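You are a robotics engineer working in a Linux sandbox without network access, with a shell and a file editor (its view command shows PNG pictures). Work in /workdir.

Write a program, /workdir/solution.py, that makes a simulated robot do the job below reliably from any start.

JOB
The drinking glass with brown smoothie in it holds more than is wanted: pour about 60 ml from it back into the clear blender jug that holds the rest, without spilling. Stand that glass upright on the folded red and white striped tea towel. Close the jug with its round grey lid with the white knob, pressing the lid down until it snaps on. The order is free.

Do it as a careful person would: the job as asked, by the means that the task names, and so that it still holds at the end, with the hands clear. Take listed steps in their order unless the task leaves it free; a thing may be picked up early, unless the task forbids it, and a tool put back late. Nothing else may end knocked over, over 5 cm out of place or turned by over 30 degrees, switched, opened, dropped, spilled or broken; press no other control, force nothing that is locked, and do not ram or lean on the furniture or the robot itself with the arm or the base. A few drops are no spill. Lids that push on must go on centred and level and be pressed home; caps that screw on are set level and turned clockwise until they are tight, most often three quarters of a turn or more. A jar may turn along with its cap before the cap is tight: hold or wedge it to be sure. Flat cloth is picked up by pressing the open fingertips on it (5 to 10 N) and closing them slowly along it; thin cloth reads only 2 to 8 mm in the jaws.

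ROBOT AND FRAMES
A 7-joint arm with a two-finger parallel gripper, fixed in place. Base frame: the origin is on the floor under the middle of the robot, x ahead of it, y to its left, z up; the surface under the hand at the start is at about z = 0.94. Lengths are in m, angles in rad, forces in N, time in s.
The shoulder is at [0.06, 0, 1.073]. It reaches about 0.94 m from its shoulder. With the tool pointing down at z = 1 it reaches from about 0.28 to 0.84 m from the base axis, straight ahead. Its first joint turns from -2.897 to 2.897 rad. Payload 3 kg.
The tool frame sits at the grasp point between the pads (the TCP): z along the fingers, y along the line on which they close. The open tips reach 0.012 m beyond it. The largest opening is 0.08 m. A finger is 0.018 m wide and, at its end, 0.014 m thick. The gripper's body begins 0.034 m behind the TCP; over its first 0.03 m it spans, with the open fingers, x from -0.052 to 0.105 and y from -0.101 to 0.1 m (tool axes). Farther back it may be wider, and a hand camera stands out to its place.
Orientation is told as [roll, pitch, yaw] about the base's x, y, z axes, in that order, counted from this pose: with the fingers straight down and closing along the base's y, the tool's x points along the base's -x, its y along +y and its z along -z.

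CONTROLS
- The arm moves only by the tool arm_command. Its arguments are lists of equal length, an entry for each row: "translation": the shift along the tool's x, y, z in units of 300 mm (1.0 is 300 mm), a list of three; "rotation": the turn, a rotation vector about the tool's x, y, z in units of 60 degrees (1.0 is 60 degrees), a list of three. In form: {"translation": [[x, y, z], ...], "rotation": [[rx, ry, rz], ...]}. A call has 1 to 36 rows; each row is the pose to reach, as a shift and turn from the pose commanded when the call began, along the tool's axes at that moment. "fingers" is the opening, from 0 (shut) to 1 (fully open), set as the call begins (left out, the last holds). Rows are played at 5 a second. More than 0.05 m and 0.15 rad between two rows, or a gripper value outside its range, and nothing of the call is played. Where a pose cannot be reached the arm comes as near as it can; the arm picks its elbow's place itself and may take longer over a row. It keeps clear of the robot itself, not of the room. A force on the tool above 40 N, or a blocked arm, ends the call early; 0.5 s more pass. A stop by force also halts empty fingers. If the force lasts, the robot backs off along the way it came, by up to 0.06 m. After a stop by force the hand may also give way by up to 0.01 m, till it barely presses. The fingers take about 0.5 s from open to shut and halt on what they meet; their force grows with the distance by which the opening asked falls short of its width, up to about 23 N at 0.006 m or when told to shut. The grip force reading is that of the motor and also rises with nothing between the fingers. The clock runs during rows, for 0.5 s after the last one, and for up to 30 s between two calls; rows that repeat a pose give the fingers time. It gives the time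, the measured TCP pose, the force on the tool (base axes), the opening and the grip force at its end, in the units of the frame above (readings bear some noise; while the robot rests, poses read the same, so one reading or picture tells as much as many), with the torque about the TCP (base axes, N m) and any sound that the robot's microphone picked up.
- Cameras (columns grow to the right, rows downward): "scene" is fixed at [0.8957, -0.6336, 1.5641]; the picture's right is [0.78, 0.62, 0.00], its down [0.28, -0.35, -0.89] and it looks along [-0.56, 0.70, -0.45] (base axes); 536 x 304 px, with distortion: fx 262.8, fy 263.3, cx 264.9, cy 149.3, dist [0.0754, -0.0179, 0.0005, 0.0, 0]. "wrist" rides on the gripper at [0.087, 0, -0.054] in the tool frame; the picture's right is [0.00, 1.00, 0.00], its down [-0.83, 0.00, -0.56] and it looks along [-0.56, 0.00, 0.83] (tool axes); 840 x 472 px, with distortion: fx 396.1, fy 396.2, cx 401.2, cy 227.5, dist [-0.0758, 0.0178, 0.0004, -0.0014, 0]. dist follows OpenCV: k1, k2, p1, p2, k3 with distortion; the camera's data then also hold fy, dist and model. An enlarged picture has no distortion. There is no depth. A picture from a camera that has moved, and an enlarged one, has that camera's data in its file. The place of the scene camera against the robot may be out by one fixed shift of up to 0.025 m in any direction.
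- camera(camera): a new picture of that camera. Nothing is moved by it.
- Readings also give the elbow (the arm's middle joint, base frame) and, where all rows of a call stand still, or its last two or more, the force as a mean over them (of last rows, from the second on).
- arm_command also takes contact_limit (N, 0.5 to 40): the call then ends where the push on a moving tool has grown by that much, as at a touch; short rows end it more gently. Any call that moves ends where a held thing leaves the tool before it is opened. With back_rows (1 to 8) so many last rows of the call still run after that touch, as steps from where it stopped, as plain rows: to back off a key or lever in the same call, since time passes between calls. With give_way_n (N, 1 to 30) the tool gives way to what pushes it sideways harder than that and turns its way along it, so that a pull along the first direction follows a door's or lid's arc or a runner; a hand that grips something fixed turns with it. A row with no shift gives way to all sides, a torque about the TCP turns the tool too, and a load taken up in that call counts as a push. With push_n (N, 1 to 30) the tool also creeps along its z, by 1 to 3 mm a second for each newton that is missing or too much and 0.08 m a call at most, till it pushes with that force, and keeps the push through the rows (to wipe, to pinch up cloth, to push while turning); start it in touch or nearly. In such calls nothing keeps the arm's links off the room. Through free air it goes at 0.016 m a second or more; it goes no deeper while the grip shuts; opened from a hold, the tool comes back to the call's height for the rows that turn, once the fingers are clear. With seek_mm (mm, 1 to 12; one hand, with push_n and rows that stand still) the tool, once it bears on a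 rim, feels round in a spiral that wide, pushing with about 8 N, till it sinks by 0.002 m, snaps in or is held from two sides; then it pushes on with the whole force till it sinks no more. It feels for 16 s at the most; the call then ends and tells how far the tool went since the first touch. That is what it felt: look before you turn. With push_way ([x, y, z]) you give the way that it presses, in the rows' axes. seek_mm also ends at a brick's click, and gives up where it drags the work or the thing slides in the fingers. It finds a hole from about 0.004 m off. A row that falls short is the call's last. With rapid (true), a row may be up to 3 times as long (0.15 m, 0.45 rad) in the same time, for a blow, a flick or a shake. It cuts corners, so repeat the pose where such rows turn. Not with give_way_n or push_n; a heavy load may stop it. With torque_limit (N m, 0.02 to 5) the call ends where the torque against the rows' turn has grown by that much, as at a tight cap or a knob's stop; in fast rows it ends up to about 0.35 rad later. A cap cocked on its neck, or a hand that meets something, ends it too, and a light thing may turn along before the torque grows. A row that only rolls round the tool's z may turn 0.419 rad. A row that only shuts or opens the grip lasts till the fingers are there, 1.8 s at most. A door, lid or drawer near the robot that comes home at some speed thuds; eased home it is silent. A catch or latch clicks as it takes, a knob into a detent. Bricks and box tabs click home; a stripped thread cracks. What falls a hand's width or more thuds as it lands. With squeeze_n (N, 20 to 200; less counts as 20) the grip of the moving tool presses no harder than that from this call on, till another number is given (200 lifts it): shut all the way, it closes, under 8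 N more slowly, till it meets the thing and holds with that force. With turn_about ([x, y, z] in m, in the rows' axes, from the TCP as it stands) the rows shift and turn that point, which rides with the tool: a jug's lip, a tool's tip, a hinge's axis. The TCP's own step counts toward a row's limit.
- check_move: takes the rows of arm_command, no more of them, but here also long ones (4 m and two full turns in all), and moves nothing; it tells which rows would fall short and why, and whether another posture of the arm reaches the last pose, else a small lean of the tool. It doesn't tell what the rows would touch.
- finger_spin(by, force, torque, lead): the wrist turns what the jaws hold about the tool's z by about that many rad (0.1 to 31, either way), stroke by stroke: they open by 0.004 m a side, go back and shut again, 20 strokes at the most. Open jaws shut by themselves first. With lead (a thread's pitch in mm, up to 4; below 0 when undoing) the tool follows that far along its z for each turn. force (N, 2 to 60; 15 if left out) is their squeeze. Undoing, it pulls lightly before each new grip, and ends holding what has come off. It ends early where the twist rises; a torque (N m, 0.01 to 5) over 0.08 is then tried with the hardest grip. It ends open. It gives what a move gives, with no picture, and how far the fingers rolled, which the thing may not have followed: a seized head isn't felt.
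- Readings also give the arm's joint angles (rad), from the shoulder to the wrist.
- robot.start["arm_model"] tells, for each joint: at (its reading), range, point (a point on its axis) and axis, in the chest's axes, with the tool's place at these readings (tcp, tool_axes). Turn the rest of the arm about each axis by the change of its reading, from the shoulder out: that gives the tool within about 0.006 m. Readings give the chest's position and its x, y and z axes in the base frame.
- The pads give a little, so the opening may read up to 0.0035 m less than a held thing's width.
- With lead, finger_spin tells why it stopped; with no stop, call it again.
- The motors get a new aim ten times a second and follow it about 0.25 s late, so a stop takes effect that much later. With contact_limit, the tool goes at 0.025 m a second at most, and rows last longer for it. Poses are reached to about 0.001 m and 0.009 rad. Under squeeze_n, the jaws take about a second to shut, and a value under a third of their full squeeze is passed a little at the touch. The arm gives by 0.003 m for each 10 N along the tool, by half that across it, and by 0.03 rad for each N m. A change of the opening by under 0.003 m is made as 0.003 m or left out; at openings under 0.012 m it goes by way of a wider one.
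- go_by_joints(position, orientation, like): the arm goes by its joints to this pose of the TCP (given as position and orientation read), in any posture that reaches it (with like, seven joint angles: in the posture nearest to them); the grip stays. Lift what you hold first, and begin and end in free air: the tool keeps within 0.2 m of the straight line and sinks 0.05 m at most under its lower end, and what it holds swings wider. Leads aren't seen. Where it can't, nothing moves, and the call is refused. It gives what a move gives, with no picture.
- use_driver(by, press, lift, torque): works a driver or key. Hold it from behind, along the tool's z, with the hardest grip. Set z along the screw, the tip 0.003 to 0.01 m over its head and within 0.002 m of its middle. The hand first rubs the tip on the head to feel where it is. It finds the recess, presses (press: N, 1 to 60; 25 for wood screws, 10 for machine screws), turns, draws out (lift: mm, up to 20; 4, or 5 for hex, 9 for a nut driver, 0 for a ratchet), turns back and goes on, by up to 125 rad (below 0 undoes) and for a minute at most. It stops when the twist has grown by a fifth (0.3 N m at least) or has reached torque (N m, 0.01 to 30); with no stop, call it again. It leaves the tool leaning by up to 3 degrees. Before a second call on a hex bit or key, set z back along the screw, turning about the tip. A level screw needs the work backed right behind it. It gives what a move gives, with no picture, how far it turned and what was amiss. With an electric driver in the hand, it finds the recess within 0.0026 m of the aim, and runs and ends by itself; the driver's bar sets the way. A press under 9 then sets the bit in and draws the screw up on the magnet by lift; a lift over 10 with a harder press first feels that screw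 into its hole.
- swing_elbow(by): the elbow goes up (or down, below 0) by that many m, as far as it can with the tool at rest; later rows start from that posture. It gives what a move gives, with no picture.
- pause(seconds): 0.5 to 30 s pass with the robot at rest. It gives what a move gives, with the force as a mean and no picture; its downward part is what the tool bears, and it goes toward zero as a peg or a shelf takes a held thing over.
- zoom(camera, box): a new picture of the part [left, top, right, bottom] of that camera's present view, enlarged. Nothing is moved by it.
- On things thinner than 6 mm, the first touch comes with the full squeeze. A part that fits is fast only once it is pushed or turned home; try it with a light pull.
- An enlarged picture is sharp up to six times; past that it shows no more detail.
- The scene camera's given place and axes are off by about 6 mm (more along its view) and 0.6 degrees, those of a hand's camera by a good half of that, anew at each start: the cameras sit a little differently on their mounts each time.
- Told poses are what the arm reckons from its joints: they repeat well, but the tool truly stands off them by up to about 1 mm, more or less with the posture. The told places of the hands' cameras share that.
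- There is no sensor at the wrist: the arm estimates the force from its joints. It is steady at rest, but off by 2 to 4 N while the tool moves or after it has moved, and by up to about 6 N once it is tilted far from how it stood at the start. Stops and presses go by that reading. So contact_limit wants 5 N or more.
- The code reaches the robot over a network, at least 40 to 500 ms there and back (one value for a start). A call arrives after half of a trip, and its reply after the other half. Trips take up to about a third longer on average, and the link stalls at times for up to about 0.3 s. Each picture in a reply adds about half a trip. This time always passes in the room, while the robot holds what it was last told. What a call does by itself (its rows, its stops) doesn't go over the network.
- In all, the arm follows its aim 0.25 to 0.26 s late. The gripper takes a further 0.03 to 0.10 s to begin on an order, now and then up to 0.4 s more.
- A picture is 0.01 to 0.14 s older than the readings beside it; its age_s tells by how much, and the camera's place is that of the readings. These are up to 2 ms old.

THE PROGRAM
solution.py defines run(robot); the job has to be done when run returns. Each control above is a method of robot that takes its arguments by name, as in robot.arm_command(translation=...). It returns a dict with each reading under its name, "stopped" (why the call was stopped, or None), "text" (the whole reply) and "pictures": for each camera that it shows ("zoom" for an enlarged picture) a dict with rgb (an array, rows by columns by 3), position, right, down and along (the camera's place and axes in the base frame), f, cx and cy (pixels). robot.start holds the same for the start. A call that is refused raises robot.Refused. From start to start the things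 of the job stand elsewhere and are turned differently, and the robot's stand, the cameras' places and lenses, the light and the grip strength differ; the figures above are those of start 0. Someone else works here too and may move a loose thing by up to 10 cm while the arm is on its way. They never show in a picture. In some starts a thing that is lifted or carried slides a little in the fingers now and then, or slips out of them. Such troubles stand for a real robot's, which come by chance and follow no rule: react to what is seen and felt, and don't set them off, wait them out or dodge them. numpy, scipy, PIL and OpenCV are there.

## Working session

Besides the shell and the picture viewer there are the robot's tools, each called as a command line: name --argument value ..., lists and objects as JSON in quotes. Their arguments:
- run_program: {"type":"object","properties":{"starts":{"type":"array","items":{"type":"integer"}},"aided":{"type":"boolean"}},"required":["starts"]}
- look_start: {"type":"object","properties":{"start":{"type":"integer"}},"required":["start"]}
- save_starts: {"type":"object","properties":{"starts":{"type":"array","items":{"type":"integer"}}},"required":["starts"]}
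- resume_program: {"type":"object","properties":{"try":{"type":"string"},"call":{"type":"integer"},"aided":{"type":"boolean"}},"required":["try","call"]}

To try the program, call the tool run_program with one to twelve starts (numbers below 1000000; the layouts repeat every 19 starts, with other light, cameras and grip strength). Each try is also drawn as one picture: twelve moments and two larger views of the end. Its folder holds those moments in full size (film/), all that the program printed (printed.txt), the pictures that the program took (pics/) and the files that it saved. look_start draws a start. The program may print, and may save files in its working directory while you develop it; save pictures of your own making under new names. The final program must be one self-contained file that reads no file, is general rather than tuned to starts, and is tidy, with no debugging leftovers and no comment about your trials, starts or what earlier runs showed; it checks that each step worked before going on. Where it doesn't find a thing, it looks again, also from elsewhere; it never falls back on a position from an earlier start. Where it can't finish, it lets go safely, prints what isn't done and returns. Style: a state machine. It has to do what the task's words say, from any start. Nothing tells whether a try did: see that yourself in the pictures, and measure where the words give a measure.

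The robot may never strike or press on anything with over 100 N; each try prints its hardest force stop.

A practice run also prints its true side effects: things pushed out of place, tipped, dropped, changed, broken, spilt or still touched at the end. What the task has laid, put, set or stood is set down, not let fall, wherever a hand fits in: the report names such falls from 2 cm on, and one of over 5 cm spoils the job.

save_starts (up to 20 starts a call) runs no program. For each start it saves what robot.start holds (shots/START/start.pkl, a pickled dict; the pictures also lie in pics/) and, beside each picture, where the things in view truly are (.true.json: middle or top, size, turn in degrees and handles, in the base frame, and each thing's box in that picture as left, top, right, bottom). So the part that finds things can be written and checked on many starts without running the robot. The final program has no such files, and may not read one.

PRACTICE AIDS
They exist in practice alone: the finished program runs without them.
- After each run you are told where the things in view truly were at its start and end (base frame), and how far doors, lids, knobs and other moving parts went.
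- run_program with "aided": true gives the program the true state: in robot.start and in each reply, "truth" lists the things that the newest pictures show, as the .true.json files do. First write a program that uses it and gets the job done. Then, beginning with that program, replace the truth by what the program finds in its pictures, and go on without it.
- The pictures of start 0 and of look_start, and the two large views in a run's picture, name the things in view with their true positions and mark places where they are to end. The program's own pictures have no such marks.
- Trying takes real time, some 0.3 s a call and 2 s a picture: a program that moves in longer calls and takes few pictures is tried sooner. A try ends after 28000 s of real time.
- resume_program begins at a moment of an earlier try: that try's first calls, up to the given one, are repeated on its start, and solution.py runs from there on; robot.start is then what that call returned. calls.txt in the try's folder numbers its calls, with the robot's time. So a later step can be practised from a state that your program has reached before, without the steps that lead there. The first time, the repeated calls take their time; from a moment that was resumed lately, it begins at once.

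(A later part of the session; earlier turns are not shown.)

```bash
cd /workdir && cat src/20_kin.py dev/log.py dev/tail.py dev/build.sh dev/ed.py
```

```text
# ---------------------------------------------------------------- the arm's geometry

SHOULDER = np.array([0.06, 0.0, 1.073])
UPPER_ARM = np.array([0.0825, 0.0, 0.316])
FOREARM = np.array([-0.0825, 0.0, 0.384])
WRIST_TO_TCP = np.array([-0.088, 0.0, 0.207])
JOINT_RANGE = np.array([[-2.862, 2.862], [-1.728, 1.728], [-2.862, 2.862], [0.5, 3.037],
                        [-2.862, 2.862], [-0.576, 3.124], [-3.648, 2.077]])
CAMERA_PLACE = np.array([0.087, 0.0, -0.054])
CAMERA_TILT = rad(34.2)
TOOL_DOWN = np.diag([-1.0, 1.0, -1.0])

# Balls (x, y, z, radius) that fill the hand and the links, each in its own frame.
HAND_BALLS = np.array(
    [[0, y, z, 0.025] for y in (-0.078, -0.04, 0, 0.04, 0.078) for z in (-0.058, -0.08)]
    + [[0, y, z, 0.013] for y in (-0.092, 0.092) for z in (-0.045, -0.092)]
    + [[0, y, z, 0.013] for y in (-0.052, 0.052) for z in (0.0, -0.022)]
    + [[-0.039, y, -0.052, 0.013] for y in (-0.01, 0.01)]
    + [[0.09, 0, -0.064, 0.028], [0.055, 0, -0.09, 0.022], [0, 0, -0.128, 0.046],
       [0, 0.062, -0.128, 0.028], [0, -0.062, -0.128, 0.028], [0, 0, -0.17, 0.048], [0, 0, -0.21, 0.05]])
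WRIST_BALLS = np.array([[0, 0, 0, 0.06], [0, 0.075, 0, 0.057], [0, 0.075, -0.08, 0.045],
                        [0, 0.065, -0.15, 0.045], [0, 0.01, -0.21, 0.062], [0, 0, -0.28, 0.062]])
UPPER_ARM_BALLS = np.array([[0.0825, 0.055, 0.316, 0.062], [0.0825, -0.055, 0.316, 0.062],
                            [0, 0, 0.25, 0.068], [0, 0, 0.17, 0.068]])
NOTHING_HELD = np.zeros((0, 4))


def matrices(*entries):
    stacked = np.stack(np.broadcast_arrays(*entries), -1).astype(float)
    return stacked.reshape(stacked.shape[:-1] + (3, 3))


def about_z(angle):
    c, s = np.cos(angle), np.sin(angle)
    return matrices(c, -s, 0, s, c, 0, 0, 0, 1)


def about_y(angle):
    c, s = np.cos(angle), np.sin(angle)
    return matrices(c, 0, s, 0, 1, 0, -s, 0, c)


def tool_axes(heading, dip):
    ch, sh, cd, sd = np.cos(heading), np.sin(heading), np.cos(dip), np.sin(dip)
    return matrices(ch * sd, sh, ch * cd, sh * sd, -ch, sh * cd, cd, 0, -sd)


def hand_pose(position, heading, dip):
    return np.array([*position, heading, dip])


def pose_with(point, place, heading, dip):
    """The hand pose that brings a point of the tool frame to a place."""
    return hand_pose(place - tool_axes(heading, dip) @ point, heading, dip)


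def camera_pose(target, heading, slope, distance):
    """The hand pose whose camera looks at a target, down by the slope."""
    sight = np.cos(slope) * heading_vector(heading) - np.sin(slope) * UP
    return pose_with(CAMERA_PLACE, target - distance * sight, heading, slope - CAMERA_TILT)


def azimuth(point):
    return np.arctan2(point[..., 1] - SHOULDER[1], point[..., 0] - SHOULDER[0])


def to_polar(pose):
    """Hand poses as [reach, azimuth, z, heading against the azimuth, dip]."""
    angle = azimuth(pose)
    reach = np.hypot(pose[..., 0] - SHOULDER[0], pose[..., 1] - SHOULDER[1])
    return np.stack([reach, angle, pose[..., 2], pose[..., 3] - angle, pose[..., 4]], -1)


def from_polar(polar):
    reach, angle, z, heading, dip = np.moveaxis(np.asarray(polar, float), -1, 0)
    return np.stack([SHOULDER[0] + reach * np.cos(angle), SHOULDER[1] + reach * np.sin(angle),
                     z, heading + angle, dip], -1)


def between(start, end, shares):
    """Poses on the way from start to end, swinging round the robot's base."""
    a, b = to_polar(start)[..., None, :], to_polar(end)[..., None, :]
    return from_polar(a + (b - a) * np.asarray(shares)[:, None])


def effort(start, end, step, turn):
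    """The number of steps of that size between poses."""
    change = end - start
    return np.maximum(np.linalg.norm(change[..., :3], axis=-1) / step,
                      np.linalg.norm(change[..., 3:], axis=-1) / turn)


class Links:
    """Places and axes of the links for a batch of joint angles."""

    def __init__(self, joints):
        q = joints.T
        first = about_z(q[0])
        second = first @ about_y(q[1])
        self.upper = second @ about_z(q[2])
        fourth = self.upper @ about_y(q[3])
        self.fore = fourth @ about_z(q[4])
        sixth = self.fore @ about_y(q[5])
        self.tool = sixth @ about_z(q[6])
        self.elbow = SHOULDER + self.upper @ UPPER_ARM
        self.wrist = self.elbow + fourth @ FOREARM
        self.tcp = self.wrist + sixth @ WRIST_TO_TCP
        self.axes = np.stack([first[..., 2], first[..., 1], second[..., 2], self.upper[..., 1],
                              fourth[..., 2], self.fore[..., 1], sixth[..., 2]], 1)

    def jacobian(self):
        shoulder = np.broadcast_to(SHOULDER, self.tcp.shape)
        pivots = np.stack([shoulder] * 3 + [self.elbow, self.wrist, self.wrist, self.tcp], 1)
        levers = np.cross(self.axes, self.tcp[:, None] - pivots)
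        return np.concatenate([levers, self.axes], 2).transpose(0, 2, 1)

    def miss(self, poses):
        """Shift and turn that are left to the poses."""
        goal = tool_axes(poses[:, 3], poses[:, 4])
        turn = 0.5 * np.cross(self.tool, goal, axis=1).sum(2)
        return np.hstack([poses[:, :3] - self.tcp, turn])

    def balls(self, held):
        """Centres and radii of the balls: the held thing's, the hand's, then the links'."""
        parts = [(np.vstack([held, HAND_BALLS]), self.tcp, self.tool),
                 (WRIST_BALLS, self.wrist, self.fore), (UPPER_ARM_BALLS, SHOULDER[None], self.upper)]
        centres = [origin[:, None] + balls[:, :3] @ axes.transpose(0, 2, 1) for balls, origin, axes in parts]
        return np.concatenate(centres, 1), np.concatenate([part[0][:, 3] for part in parts])


def follow(joints, poses):
    """Joint angles after a small step to the poses, by the least joint motion."""
    for _ in range(2):
        links = Links(joints)
        jacobian = links.jacobian()
        gram = jacobian @ jacobian.transpose(0, 2, 1) + 2e-5 * np.eye(6)
        change = (jacobian.transpose(0, 2, 1) @ np.linalg.solve(gram, links.miss(poses)[..., None]))[..., 0]
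        joints = np.clip(joints + np.clip(change, -0.4, 0.4), JOINT_RANGE[:, 0], JOINT_RANGE[:, 1])
    return joints


import pickle as _pickle
class Logged:
    """development wrapper: saves pictures with truth, prints readings"""
    def __init__(s, robot):
        s._r = robot; s.start = robot.start; s.Refused = robot.Refused; s.n = 0; s.last = robot.start; s.tag = 'start'
        s.save(robot.start)
    def save(s, rep):
        d = {k: v for k, v in rep.items() if k != 'pictures'}
        d['pictures'] = {}
        for c, p in rep['pictures'].items():
            p = dict(p); p['png'] = cv2.imencode('.png', p.pop('rgb'))[1]; d['pictures'][c] = p
        d['reading'] = {k: v for k, v in s.last.items() if k not in ('pictures', 'text')}
        _pickle.dump(d, open(f'{s.n:03d}_{s.tag}.pkl', 'wb')); s.n += 1
    def __getattr__(s, name):
        f = getattr(s._r, name)
        def call(**kw):
            rep = f(**kw)
            if 'position' in rep:
                s.last = rep
                s.log(f"{name} n={len(kw.get('translation', []))} { {k: v for k, v in kw.items() if k not in ('translation', 'rotation')} } t={rep['t']} p={rep['position']} F={rep['force']} gap={rep['finger_gap']} q={rep['joint angles']} {rep['stopped'] or ''} {rep.get('heard', '')}" + ''.join(' | ' + l for l in rep['text'].split('\n') if 'reach' in l))
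            elif name == 'check_move' and 'every row' not in rep['text']: s.log('check_move ' + rep['text'])
            if rep.get('pictures'): s.save(rep); s.log(f'picture {s.n-1} {s.tag}')
            if 'truth' in rep: s.truth = rep['truth']
            return rep
        return call
    def log(s, text):
        with open('trace.txt', 'a') as f: f.write(text + '\n')

_run = run
def run(robot):
    np.set_printoptions(suppress=True, precision=4, linewidth=200)
    import builtins
    global print
    def print(*a):
        with open('log.txt', 'a') as f: builtins.print(*a, file=f)
    robot = Logged(robot)
    def audit():
        p = robot.start['pictures']['scene']
        t = next((t for t in robot.start.get('truth', []) if t['name'] == 'blender jug'), None)
        if t is None: return
        l = (np.array(t['centre']) + 0.015 * UP - p['position']); z = l @ p['along']
        u, v = p['cx'] + p['f'] * (l @ p['right']) / z, p['cy'] + p['f'] * (l @ p['down']) / z
        robot.tag = 'audit'; robot.zoom(camera='scene', box=[int(u - 50), int(v - 28), int(u + 50), int(v + 28)])
    audit()
    _run(robot)
    audit()
cd /workdir; python3 - "$@" <<'PY'
import glob, sys
parts=[open(f).read().strip('\n') for f in sorted(glob.glob('src/*.py'))]
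if 'final' not in sys.argv: parts+=[open('dev/log.py').read(), open('dev/tail.py').read()]
else: parts=['\n'.join(l for l in p.split('\n') if not l.endswith('#D')) for p in parts]
open('solution.py','w').write('\n\n\n'.join(parts)+'\n')
PY
python3 -m pyflakes solution.py 2>/dev/null || python3 -c "import ast;ast.parse(open('/workdir/solution.py').read())"
def edit(path, *pairs):
    s=open('/workdir/'+path).read()
    for a,b in pairs:
        if isinstance(a, tuple):
            assert s.count(a[0])==1, (path, s.count(a[0]), a[0])
            i=s.index(a[0]); j=s.index(a[1], i+1); s=s[:i]+b+s[j:]
        else:
            assert s.count(a)==1, (path, s.count(a), a)
            s=s.replace(a,b)
    open('/workdir/'+path,'w').write(s)
```

```bash
cd /workdir && for s in 38 40 44; do echo "== $s"; head -c 5500 runs/014_start$s/log.txt; done
```

```text
== 38
survey 0.0
   route 50 0.18 84.0
   jug (array([0.5497, 0.2038, 0.94  ]), np.float64(0.14141705376139982))
   found [ 0.7294 -0.1531  0.94  ] 0.0 [ 0.5801 -0.2694  0.94  ] 0.0 [ 0.4435 -0.0235  0.94  ] [0.5497 0.2038 0.94  ] 0.14141705376139982 1.710422666954443 [ 0.0018  0.0024  0.0029 -0.0012  0.0002  0.    ]
   route 98 0.25 131.0
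   route 82 0.1 117.0
   route 33 0.27 69.0
   route 33 0.06 69.0
take_glass 52.1
   route 7 2.19 19.0
   glass [ 0.7286 -0.1528  0.94  ] 0.0009
   glass [ 0.728  -0.1525  0.94  ] 0.0006
   grip [60.2 -0.4 -4.9] [14.3 -0.2] 0.0732 tilt 0.2 V 92.8 (0.78, 0.78)
   grip [60.3 -0.7 -4.5] [14.2 -0.2] 0.0732 tilt 0.6 V 93.0 (0.76, 0.78)
carry_glass 76.7
   route 45 2.72 88.0
carry_glass: the glass is not in the hand
recover 86.1
survey 93.3
   route 0 0.59 180.0
   route 50 0.2 85.0
   jug (array([0.546 , 0.2011, 0.94  ]), np.float64(0.14141400108516747))
   found None 0.017 [ 0.5801 -0.2688  0.94  ] 0.0 [ 0.4435 -0.0235  0.94  ] [0.546  0.2011 0.94  ] 0.14141400108516747 1.6057029118347832 [ 0.0024  0.0023  0.0029 -0.0011 -0.0002  0.0017]
survey: not found: glass
recover 154.7
survey 157.5
   route 0 0.47 180.0
   route 50 0.2 85.0
   jug (array([0.5458, 0.2011, 0.94  ]), np.float64(0.14141256366708502))
   found None 0.017 [ 0.5798 -0.2697  0.94  ] 0.0 [ 0.4435 -0.0235  0.94  ] [0.5458 0.2011 0.94  ] 0.14141256366708502 1.6057029118347832 [ 0.0021  0.0022  0.003  -0.0013  0.0001  0.0011]
survey: not found: glass
recover 218.3
survey 221.2
   route 0 0.47 180.0
   route 65 0.19 99.0
   jug (array([0.5455, 0.201 , 0.94  ]), np.float64(0.14147407057090639))
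   found None 0.017 [ 0.5799 -0.2696  0.94  ] 0.0 [ 0.4435 -0.0235  0.94  ] [0.5455 0.201  0.94  ] 0.14147407057090639 1.5707963267948966 [ 0.002   0.0025  0.003  -0.0008 -0.      0.0012]
survey: not found: glass
recover 278.9
survey 281.7
   route 0 0.41 180.0
   route 50 0.19 85.0
   jug (array([0.5449, 0.2003, 0.94  ]), np.float64(0.1410700906213419))
   found None 0.017 [ 0.5799 -0.2695  0.94  ] 0.0 [ 0.4435 -0.0235  0.94  ] [0.5449 0.2003 0.94  ] 0.1410700906213419 1.6057029118347832 [ 0.0019  0.0022  0.0032 -0.0015  0.0001  0.0006]
survey: not found: glass
recover 335.0
survey 337.9
   route 0 0.48 180.0
   route 50 0.2 85.0
   jug (array([0.5455, 0.2011, 0.94  ]), np.float64(0.14109328872529714))
   found None 0.017 [ 0.5797 -0.2697  0.94  ] 0.0 [ 0.4435 -0.0235  0.94  ] [0.5455 0.2011 0.94  ] 0.14109328872529714 1.6057029118347832 [ 0.0021  0.0023  0.0033 -0.0014 -0.0002  0.0019]
survey: not found: glass
recover 392.4
survey 395.3
   route 0 0.47 180.0
   route 50 0.18 85.0
   jug (array([0.5459, 0.2008, 0.94  ]), np.float64(0.14111322338350735))
   found [ 0.8374 -0.6281  0.94  ] 0.0 [ 0.5797 -0.2694  0.94  ] 0.0 [ 0.4435 -0.0235  0.94  ] [0.5459 0.2008 0.94  ] 0.14111322338350735 1.5707963267948966 [ 0.0023  0.0023  0.003  -0.0014 -0.0001  0.0016]
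   route 98 0.25 131.0
   route 82 0.1 117.0
   route 8 3.62 42.0
   route 8 3.05 42.0
take_glass 449.9
   route None inf None
   route None inf None
take_glass: no clear way was found
recover 457.7
survey 463.9
   route 0 0.84 180.0
   route 50 0.73 85.0
   jug (array([0.5459, 0.2013, 0.94  ]), np.float64(0.14144924838396647))
   found None 0.017 [ 0.5801 -0.2694  0.94  ] 0.0 [ 0.4435 -0.0235  0.94  ] [0.5459 0.2013 0.94  ] 0.14144924838396647 1.6057029118347832 [ 0.0021  0.002   0.0027 -0.0017  0.      0.0008]
survey: not found: glass
recover 518.0
survey 520.8
   route 0 0.52 180.0
   route 50 0.2 85.0
   jug (array([0.5454, 0.2008, 0.94  ]), np.float64(0.14127379471993662))
   found None 0.017 [ 0.5798 -0.2701  0.94  ] 0.0 [ 0.4435 -0.0235  0.94  ] [0.5454 0.2008 0.94  ] 0.14127379471993662 1.6057029118347832 [ 0.002   0.0025  0.0029 -0.0009 -0.      0.0007]
survey: not found: glass
recover 574.6
survey 577.5
   route 0 0.47 180.0
   route 65 0.19 99.0
   jug (array([0.5459, 0.2013, 0.94  ]), np.float64(0.14116738979171367))
   found [ 0.8315 -0.6153  0.94  ] 0.017 [ 0.5799 -0.2697  0.94  ] 0.0 [ 0.4435 -0.0235  0.94  ] [0.5459 0.2013 0.94  ] 0.14116738979171367 1.5707963267948966 [ 0.0023  0.0024  0.0031 -0.001  -0.0005  0.0012]
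   route 112 0.26 145.0
   route 98 0.1 131.0
   route 8 3.51 42.0
   route 8 3.03 42.0
take_glass 640.1
   route None inf None
   route None inf None
take_glass: no clear way was found
recover 649.3
survey 655.6
   route 0 0.88 180.0
   route 50 0.73 85.0
   jug (array([0.5459, 0.2009, 0.94  ]), np.float64(0.14137434856664644))
   found None 0.017 [ 0.5802 -0.2692  0.94  ] 0.0 [ 0.4435 -0.0235  0.94  ] [0.5459 0.2009 0.94  ] 0.14137434856664644 1.6057029118347832 [ 0.0023  0.002   0.0029 -0.002  -0.0004  0.0009]
survey: not found: glass
recover 709.8
Not done: pouring, standing the glass on the towel, closing the jug.
== 40
survey 0.0
   route 50 0.32 85.0
   jug (array([0.5086, 0.2589, 0.94  ]), np.float64(0.14159378638953998))
   found [ 0.8859 -0.2033  0.94  ] 0.0 [ 0.5795 -0.2691  0.94  ] 0.0 [ 0.575 -0.045  0.94 ] [0.5086 0.2589 0.94  ] 0.14159378638953998 2.9670597283903604 [-0.0022  0.0013 -0.0035 -0.0002  0.0021  0.0017]
   route 65 0.18 100.0
   route 65 0.08 100.0
   route 38 1.78 72.0
   route 38 1.49 72.0
take_glass 60.3
   route 8 1.08 24.0
   glass [ 0.8858 -0.2035  0.94  ] 0.0002
   glass [ 0.8872 -0.2037  0.94  ] 0.0014
   grip [61.3 -0.2 -5.2] [13.9  0.1] 0.0734 tilt 0.1 V 89.4 (0.73, 0.79)
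   grip [63.7 -0.2 -2.4] [12.7  0. ] 0.0725 tilt 1.4 V 88.3 (0.91, 0.66)
carry_glass 85.4
   route 49 2.63 98.0
   grip [64.1  0.8 -1.3] [13.7  0.1] 0.0722 tilt 1.1 V 87.6 (0.55, 0.61)
   grip [64.4  0.5 -0.8] [13.9 -0. ] 0.0722 tilt 17.7 V 88.3 (0.6, 0.62)
pour 102.3
   grip [65.2  1.   0.4] [11.7  0.2] 0.0722 tilt 47.1 V 87.8 (0.96, 0.69)
   jug seen [0.0006 0.0012 0.    ] (0.46, 0.56)
   grip [63.8  0.8  0.8] [7. 0.] 0.0722 tilt 67.3 V None (0.57, 0.26)
   grip [65.4  0.7  0.4] [11.2  0.1] 0.0722 tilt 72.7 V None (0.95, 0.09)
   grip [66.8  1.3  5.6] [7.7 0.2] 0.0718 tilt 3.6 V 67.1 (1.0, 0.55)
   grip [67.2  0.9  5.7] [8.1 0.2] 0.0718 tilt 17.4 V 65.3 (0.91, 0.57)
   POUR aim 36.6 reached 72.73 expected 60.2 left 67.1 extra lag 1.17 poured 20.6
pour 134.1
stand_glass 134.1
   route 36 0.67 74.0
   grip [67.3  0.4  5.5] [7.5 0.2] 0.0718 tilt 28.5 V 66.2 (0.94, 0.55)
   towel [-0.0035 -0.001   0.    ] (0.66, np.float64(0.006))
   grip [68.5  0.1  8. ] [ 5.3 -0.1] 0.0715 tilt 7.8 V None (0.92, 0.0)
   towel None (0.12, np.float64(0.009))
   grip [68.3  0.1  7.8] [ 5.4 -0.1] 0.0715 tilt 7.7 V None (0.95, 0.0)
   touch True -0.0008 [ 0.  -2.5  0.4] 
   glass [ 0.5746 -0.0441  0.94  ] 0.001
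   towel [-0.0035 -0.0035  0.    ] (0.46, np.float64(0.003))
take_glass 164.1
   route 36 0.32 78.0
   glass [ 0.5747 -0.0441  0.94  ] 0.0
   glass [ 0.5748 -0.0447  0.94  ] 0.0006
   grip [61.5  0.3 -5. ] [14.1  0.2] 0.0727 tilt 0.2 V 64.7 (0.82, 0.68)
   grip [64.2  0.5 -2.1] [11.5  0.2] 0.0722 tilt 2.6 V 64.6 (0.82, 0.61)
carry_glass 179.8
   route 41 2.29 78.0
   grip [64.2  1.  -2.1] [11.3  0.3] 0.0722 tilt 0.3 V 65.4 (0.97, 0.64)
pour 188.8
   grip [70.7  1.   3.1] [9. 0.] 0.0713 tilt 47.4 V 64.8 (0.94, 0.52)
   jug seen [ 0.0005 -0.0006  0.    ] (0.6, 0.55)
   grip [70.8  0.9  2.7] [8.9 0. ] 0.0713 tilt 66.3 V None (0.94, 0.28)
   grip [71.   0.7  2.5] [8.8 0. ] 0.0708 tilt 78.1 V None (0.98, 0.24)
   grip [74.3  0.6  5.9] [5.9 0.1] 0.0706 tilt 3.0 V None (0.87, 0.0)
   grip [74.2  0.8  6. ] [6. 0.] 0.0703 tilt 17.8 V None (0.85, 0.0)
   grip [74.3  0.6  6. ] [5.7 0.2] 0.0703 tilt 36.5 V None (0.8, 0.17)
pour: the level in the glass cannot be read
recover 226.0
stand_glass 231.6
   route 16 2.15 39.0
   grip [77.  -0.2 11.3] [0.4 0. ] 0.0698 tilt 35.3 V None (0.71, 0.0)
   towel None (0.39, np.float64(0.048))
stand_glass: the towel is not where it was
recover 243.3
put_glass_back 246.4
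   route 60 2.77 130.0
   grip [74.7  1.6 17.6] [-11.3   0.3] 0.0694 tilt 24.2 V None (0.8, 0.0)
   touch True -0.0052 [ 3.1 -2.   0.3] 
survey 269.4
   route 0 0.44 180.0
   route 50 0.76 85.0
   jug (array([0.5087, 0.2588, 0.94  ]), np.float64(0.1466974915636683))
   found [ 0.5634 -0.0268  0.94  ] 0.017 [ 0.5795 -0.2694  0.94  ] 0.0 [ 0.5745 -0.0435  0.94  ] [0.5087 0.2588 0.94  ] 0.1466974915636683 2.9670597283903604 [-0.0024  0.0014 -0.0035  0.0001  0.0026  0.0017]
   route 65 0.18 100.0
   route 65 0.08 100.0
   route 65 0.01 101.0
   route 65 0.08 101.0
take_glass 337.1
   route 56 1.61 125.0
   glass [ 0.5642 -0.0274  0.94  ] 0.0009
   glass [ 0.5644 -0.027   0.94  ] 0.0005
   grip [60.6  0.8 -6.1] [14.2  0.2] 0.0734 tilt 0.2 V 36.0 (0.77, 0.72)
take_glass: the glass is not in the hand
recover 358.6
survey 366.0
   route 0 0.5 180.0
   route 50 7.52 83.0
   jug (array([0.4922, 0.5226, 0.94  ]), np.float64(0.13723219487465646))
   route 50 0.01 83.0
   jug (array([0.5017, 0.5095, 0.94  ]), np.float64(0.1373677259135627))
   found None 0.017 [ 0.5734 -0.2705  0.94  ] 0.0 [ 0.5655 -0.042   0.94  ] [0.5017 0.5095 0.94  ] 0.1373677259135627 None [-0.0021  0.0012 -0.0036 -0.      0.0022  0.0008]
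survey: not found: glass
recover 430.0
survey 433.2
   route 0 0.64 180.0
   route 65 0.27 100.0
   jug None
   route 65 0.02 100.0
   jug None
   route 65 0.03 100.0
   jug None
   route 65 0.02 100.0
   jug None
   route 98 0.16 131.0
   jug None
   route 98 0.03 131.0
   jug None
   route 98 0.05 131.0
   jug None
   route 98 0.04 131.0
   jug None
   route 50 0.26 85.0
   jug (array([0.5089, 0.2586, 0.94  ]), np.float64(0.14642710833867684))
   route 50 0.05 85.0
   jug (array([0.5085, 0.2585, 0.94  ]), np.float64(0.14665725525664544))
   found [ 0.8378 -0.628   0.94  ] 0.0 [ 0.5794 -0.2688  0.94  ] 0.0 [ 0.5735 -0.0425  0.94  ] [0.5085 0.2585 0.94  ] 0.14665725525664544 2.9670597283903604 [-0.0032  0.0018 -0.0036  0.0011  0.0035  0.0016]
   route 65 0.18 100.0
   route 65 0.08 100.0
   route 8 3.43 42.0
   route 8 3.03 42.0
take_glass 514.5
   route None inf None
   route None inf None
take_glass: no clear way was found
recover 522.4
survey 529.1
   route 0 0.96 180.0
   route 65 0.77 102.0
   jug None
   route 65 0.02 102.0
   jug None
   route 65 0.04 102.0
   jug None
   route 65 0.03 102.0
   jug None
   route 33 0.25 69.0
   jug (array([0.5089, 0.259 , 0.94  ]), np.float64(0.14687573158316708))
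   found None 0.017 [ 0.5793 -0.2691  0.94  == 44
survey 0.0
   route 50 0.13 84.0
   jug (array([0.5521, 0.302 , 0.94  ]), np.float64(0.14136994929824587))
   found [0.6111 0.0604 0.94  ] 0.0 [ 0.5791 -0.2694  0.94  ] 0.0 [ 0.364 -0.082  0.94 ] [0.5521 0.302  0.94  ] 0.14136994929824587 3.9793506945470716 [ 0.003   0.0001  0.005  -0.0003 -0.0048 -0.0002]
   route 112 0.39 146.0
   route 82 0.12 119.0
   route 50 0.19 85.0
   route 50 0.07 85.0
take_glass 55.4
   route 36 0.71 76.0
   glass [0.6114 0.0599 0.94  ] 0.0005
   glass [0.6115 0.0597 0.94  ] 0.0002
   grip [60.8 -0.3 -5.3] [14.1  0. ] 0.0733 tilt 0.3 V 103.6 (0.51, 0.66)
take_glass: the glass is not seen in the hand
recover 80.6
stand_glass 86.5
   route 72 2.43 159.0
stand_glass: the glass is not seen in the hand
recover 93.5
put_glass_back 99.9
   route 48 0.78 103.0
   grip [64.7 -0.4  4.7] [ 6.5 -0. ] 0.0775 tilt 7.2 V 35.1 (0.29, 0.77)
   touch True 0.0071 [-1.7  1.7 -2. ] 
   touch True 0.0069 [-1.7  1.6  0.1] 
survey 122.9
   route None inf None
   route 0 0.46 180.0
   route 50 0.75 84.0
   jug (array([0.552 , 0.3024, 0.94  ]), np.float64(0.14154394059351727))
   found [0.6087 0.0655 0.94  ] 0.0 [ 0.5795 -0.2695  0.94  ] 0.0 [ 0.3635 -0.0815  0.94  ] [0.552  0.3024 0.94  ] 0.14154394059351727 3.9793506945470716 [ 0.0031 -0.0005  0.0048 -0.0009 -0.0049 -0.0003]
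   route 82 0.4 119.0
   route 65 0.12 105.0
   route 50 0.22 85.0
   route 50 0.07 85.0
take_glass 193.5
   route 52 0.67 115.0
   glass [0.6096 0.0661 0.94  ] 0.0011
   glass [0.6099 0.0658 0.94  ] 0.0005
   grip [61.2  0.2 -5.6] [14.3  0. ] 0.0733 tilt 0.4 V 103.7 (0.53, 0.72)
   grip [61.4  0.5 -6. ] [14.5  0. ] 0.0733 tilt 0.5 V 103.7 (0.48, 0.77)
carry_glass 217.7
   route 51 2.27 97.0
   grip [63.6  0.7 -2.3] [13.   0.1] 0.0728 tilt 1.4 V 103.2 (0.65, 0.68)
   grip [63.7  0.6 -2.4] [12.9  0.1] 0.0728 tilt 18.1 V 103.8 (0.58, 0.8)
pour 230.1
   grip [64.1  0.5 -2.6] [12.8  0. ] 0.0728 tilt 45.0 V 103.8 (0.62, 0.83)
   jug seen [ 0.0018 -0.0004  0.    ] (0.46, 0.34)
   grip [64.2  0.5 -2.5] [12.5  0. ] 0.0728 tilt 60.8 V None (0.63, 0.34)
   grip [65.3 -0.  -1.1] [10.  0.] 0.0723 tilt 76.4 V 45.8 (0.36, 0.47)
   grip [64.4  0.7 -0.6] [13.7  0.2] 0.0723 tilt 3.4 V 53.3 (0.71, 0.62)
   grip [64.6  0.5 -0.3] [12.8  0.3] 0.0723 tilt 18.9 V 58.4 (0.56, 0.81)
   POUR aim 52.2 reached 76.41 expected 39.2 left 53.3 extra lag 2.56 poured 49.9
pour 258.5
   grip [65.2  0.5 -0.5] [13.   0.3] 0.0723 tilt 44.8 V 57.4 (0.8, 0.76)
   jug seen [-0.0015  0.0009  0.    ] (0.37, 0.48)
   grip [64.9  0.9 -1. ] [13.5  0.2] 0.0723 tilt 67.7 V None (0.74, 0.26)
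   grip [65.   0.7 -0.6] [11.7  0.1] 0.0723 tilt 79.7 V None (0.68, 0.33)
   grip [64.2  0.8 -0.3] [13.8  0.3] 0.0723 tilt 2.0 V 27.4 (0.73, 0.57)
   grip [64.8  0.8 -0.5] [12.9  0.4] 0.0723 tilt 18.9 V 32.4 (0.64, 0.8)
   POUR aim 43.2 reached 79.7 expected 35.5 left 27.4 extra lag 0.49 poured 75.8
pour 287.7
stand_glass 287.7
   route 56 3.76 129.0
   grip [68.6  0.1  3.8] [10.1  0.2] 0.0715 tilt 26.0 V 32.4 (0.97, 0.61)
   towel [ 0.001 -0.001  0.   ] (0.81, np.float64(0.009))
   grip [67.8  0.1  3.9] [10.   0.2] 0.0715 tilt 3.1 V 31.8 (1.0, 0.56)
   towel [ 0.0025 -0.0024  0.    ] (0.43, np.float64(0.006))
   grip [68.3  0.3  3.4] [10.1  0.1] 0.0715 tilt 3.1 V 31.9 (0.99, 0.57)
   touch True -0.0004 [-0.7  1.6 -2.7] 
   glass [ 0.3628 -0.0796  0.94  ] 0.002
   towel [ 0.    -0.005  0.   ] (0.52, np.float64(0.003))
take_lid 316.5
   route 65 0.39 99.0
   jug (array([0.552 , 0.3022, 0.94  ]), np.float64(0.14885021063081422))
   JUG SAYS 73.8 handle 3.9793506945470716
   route 4 0.41 97.0
   lid [ 0.5796 -0.2695  0.94  ] 0.0001
   lid [ 0.5797 -0.2698  0.94  ] 0.0003
   lid grip [ 0.   0.  19.8] [89.4 -0.1] 0.0377 0.88
seat_lid 336.4
   route 23 1.52 192.0
   lid grip [-0.7  0.9 19.8] [89. -0.] 0.0377 0.75
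   lid grip [-1.   0.9 19.8] [89.2 -0.4] 0.0377 0.79
   jug seen [0.0004 0.0004 0.    ] [ 0.0009 -0.0014  0.    ] (0.49, 0.36)
   lid grip [-1.4  1.3 19.7] [89.1 -0.4] 0.0374 0.73
   touch True -0.0004 [1.5 1.7 1.3] 
press_lid 354.8
   push [0.5517 0.301  1.2114] [ 0.86  1.95 12.74] 
   push [0.5518 0.3017 1.2102] [ 3.4   3.35 20.18] snap
   lid on (array([ 0.0009,  0.0001, -0.0024]), np.float64(0.1)) 0.96
inspect 367.9
   route 144 0.25 171.0
   inspect [ 0.3625 -0.0796  0.94  ] (array([ 0.3635, -0.0815,  0.94  ]), np.float64(1.3089969389957472))
Poured about 76 ml.
The job is done.
```

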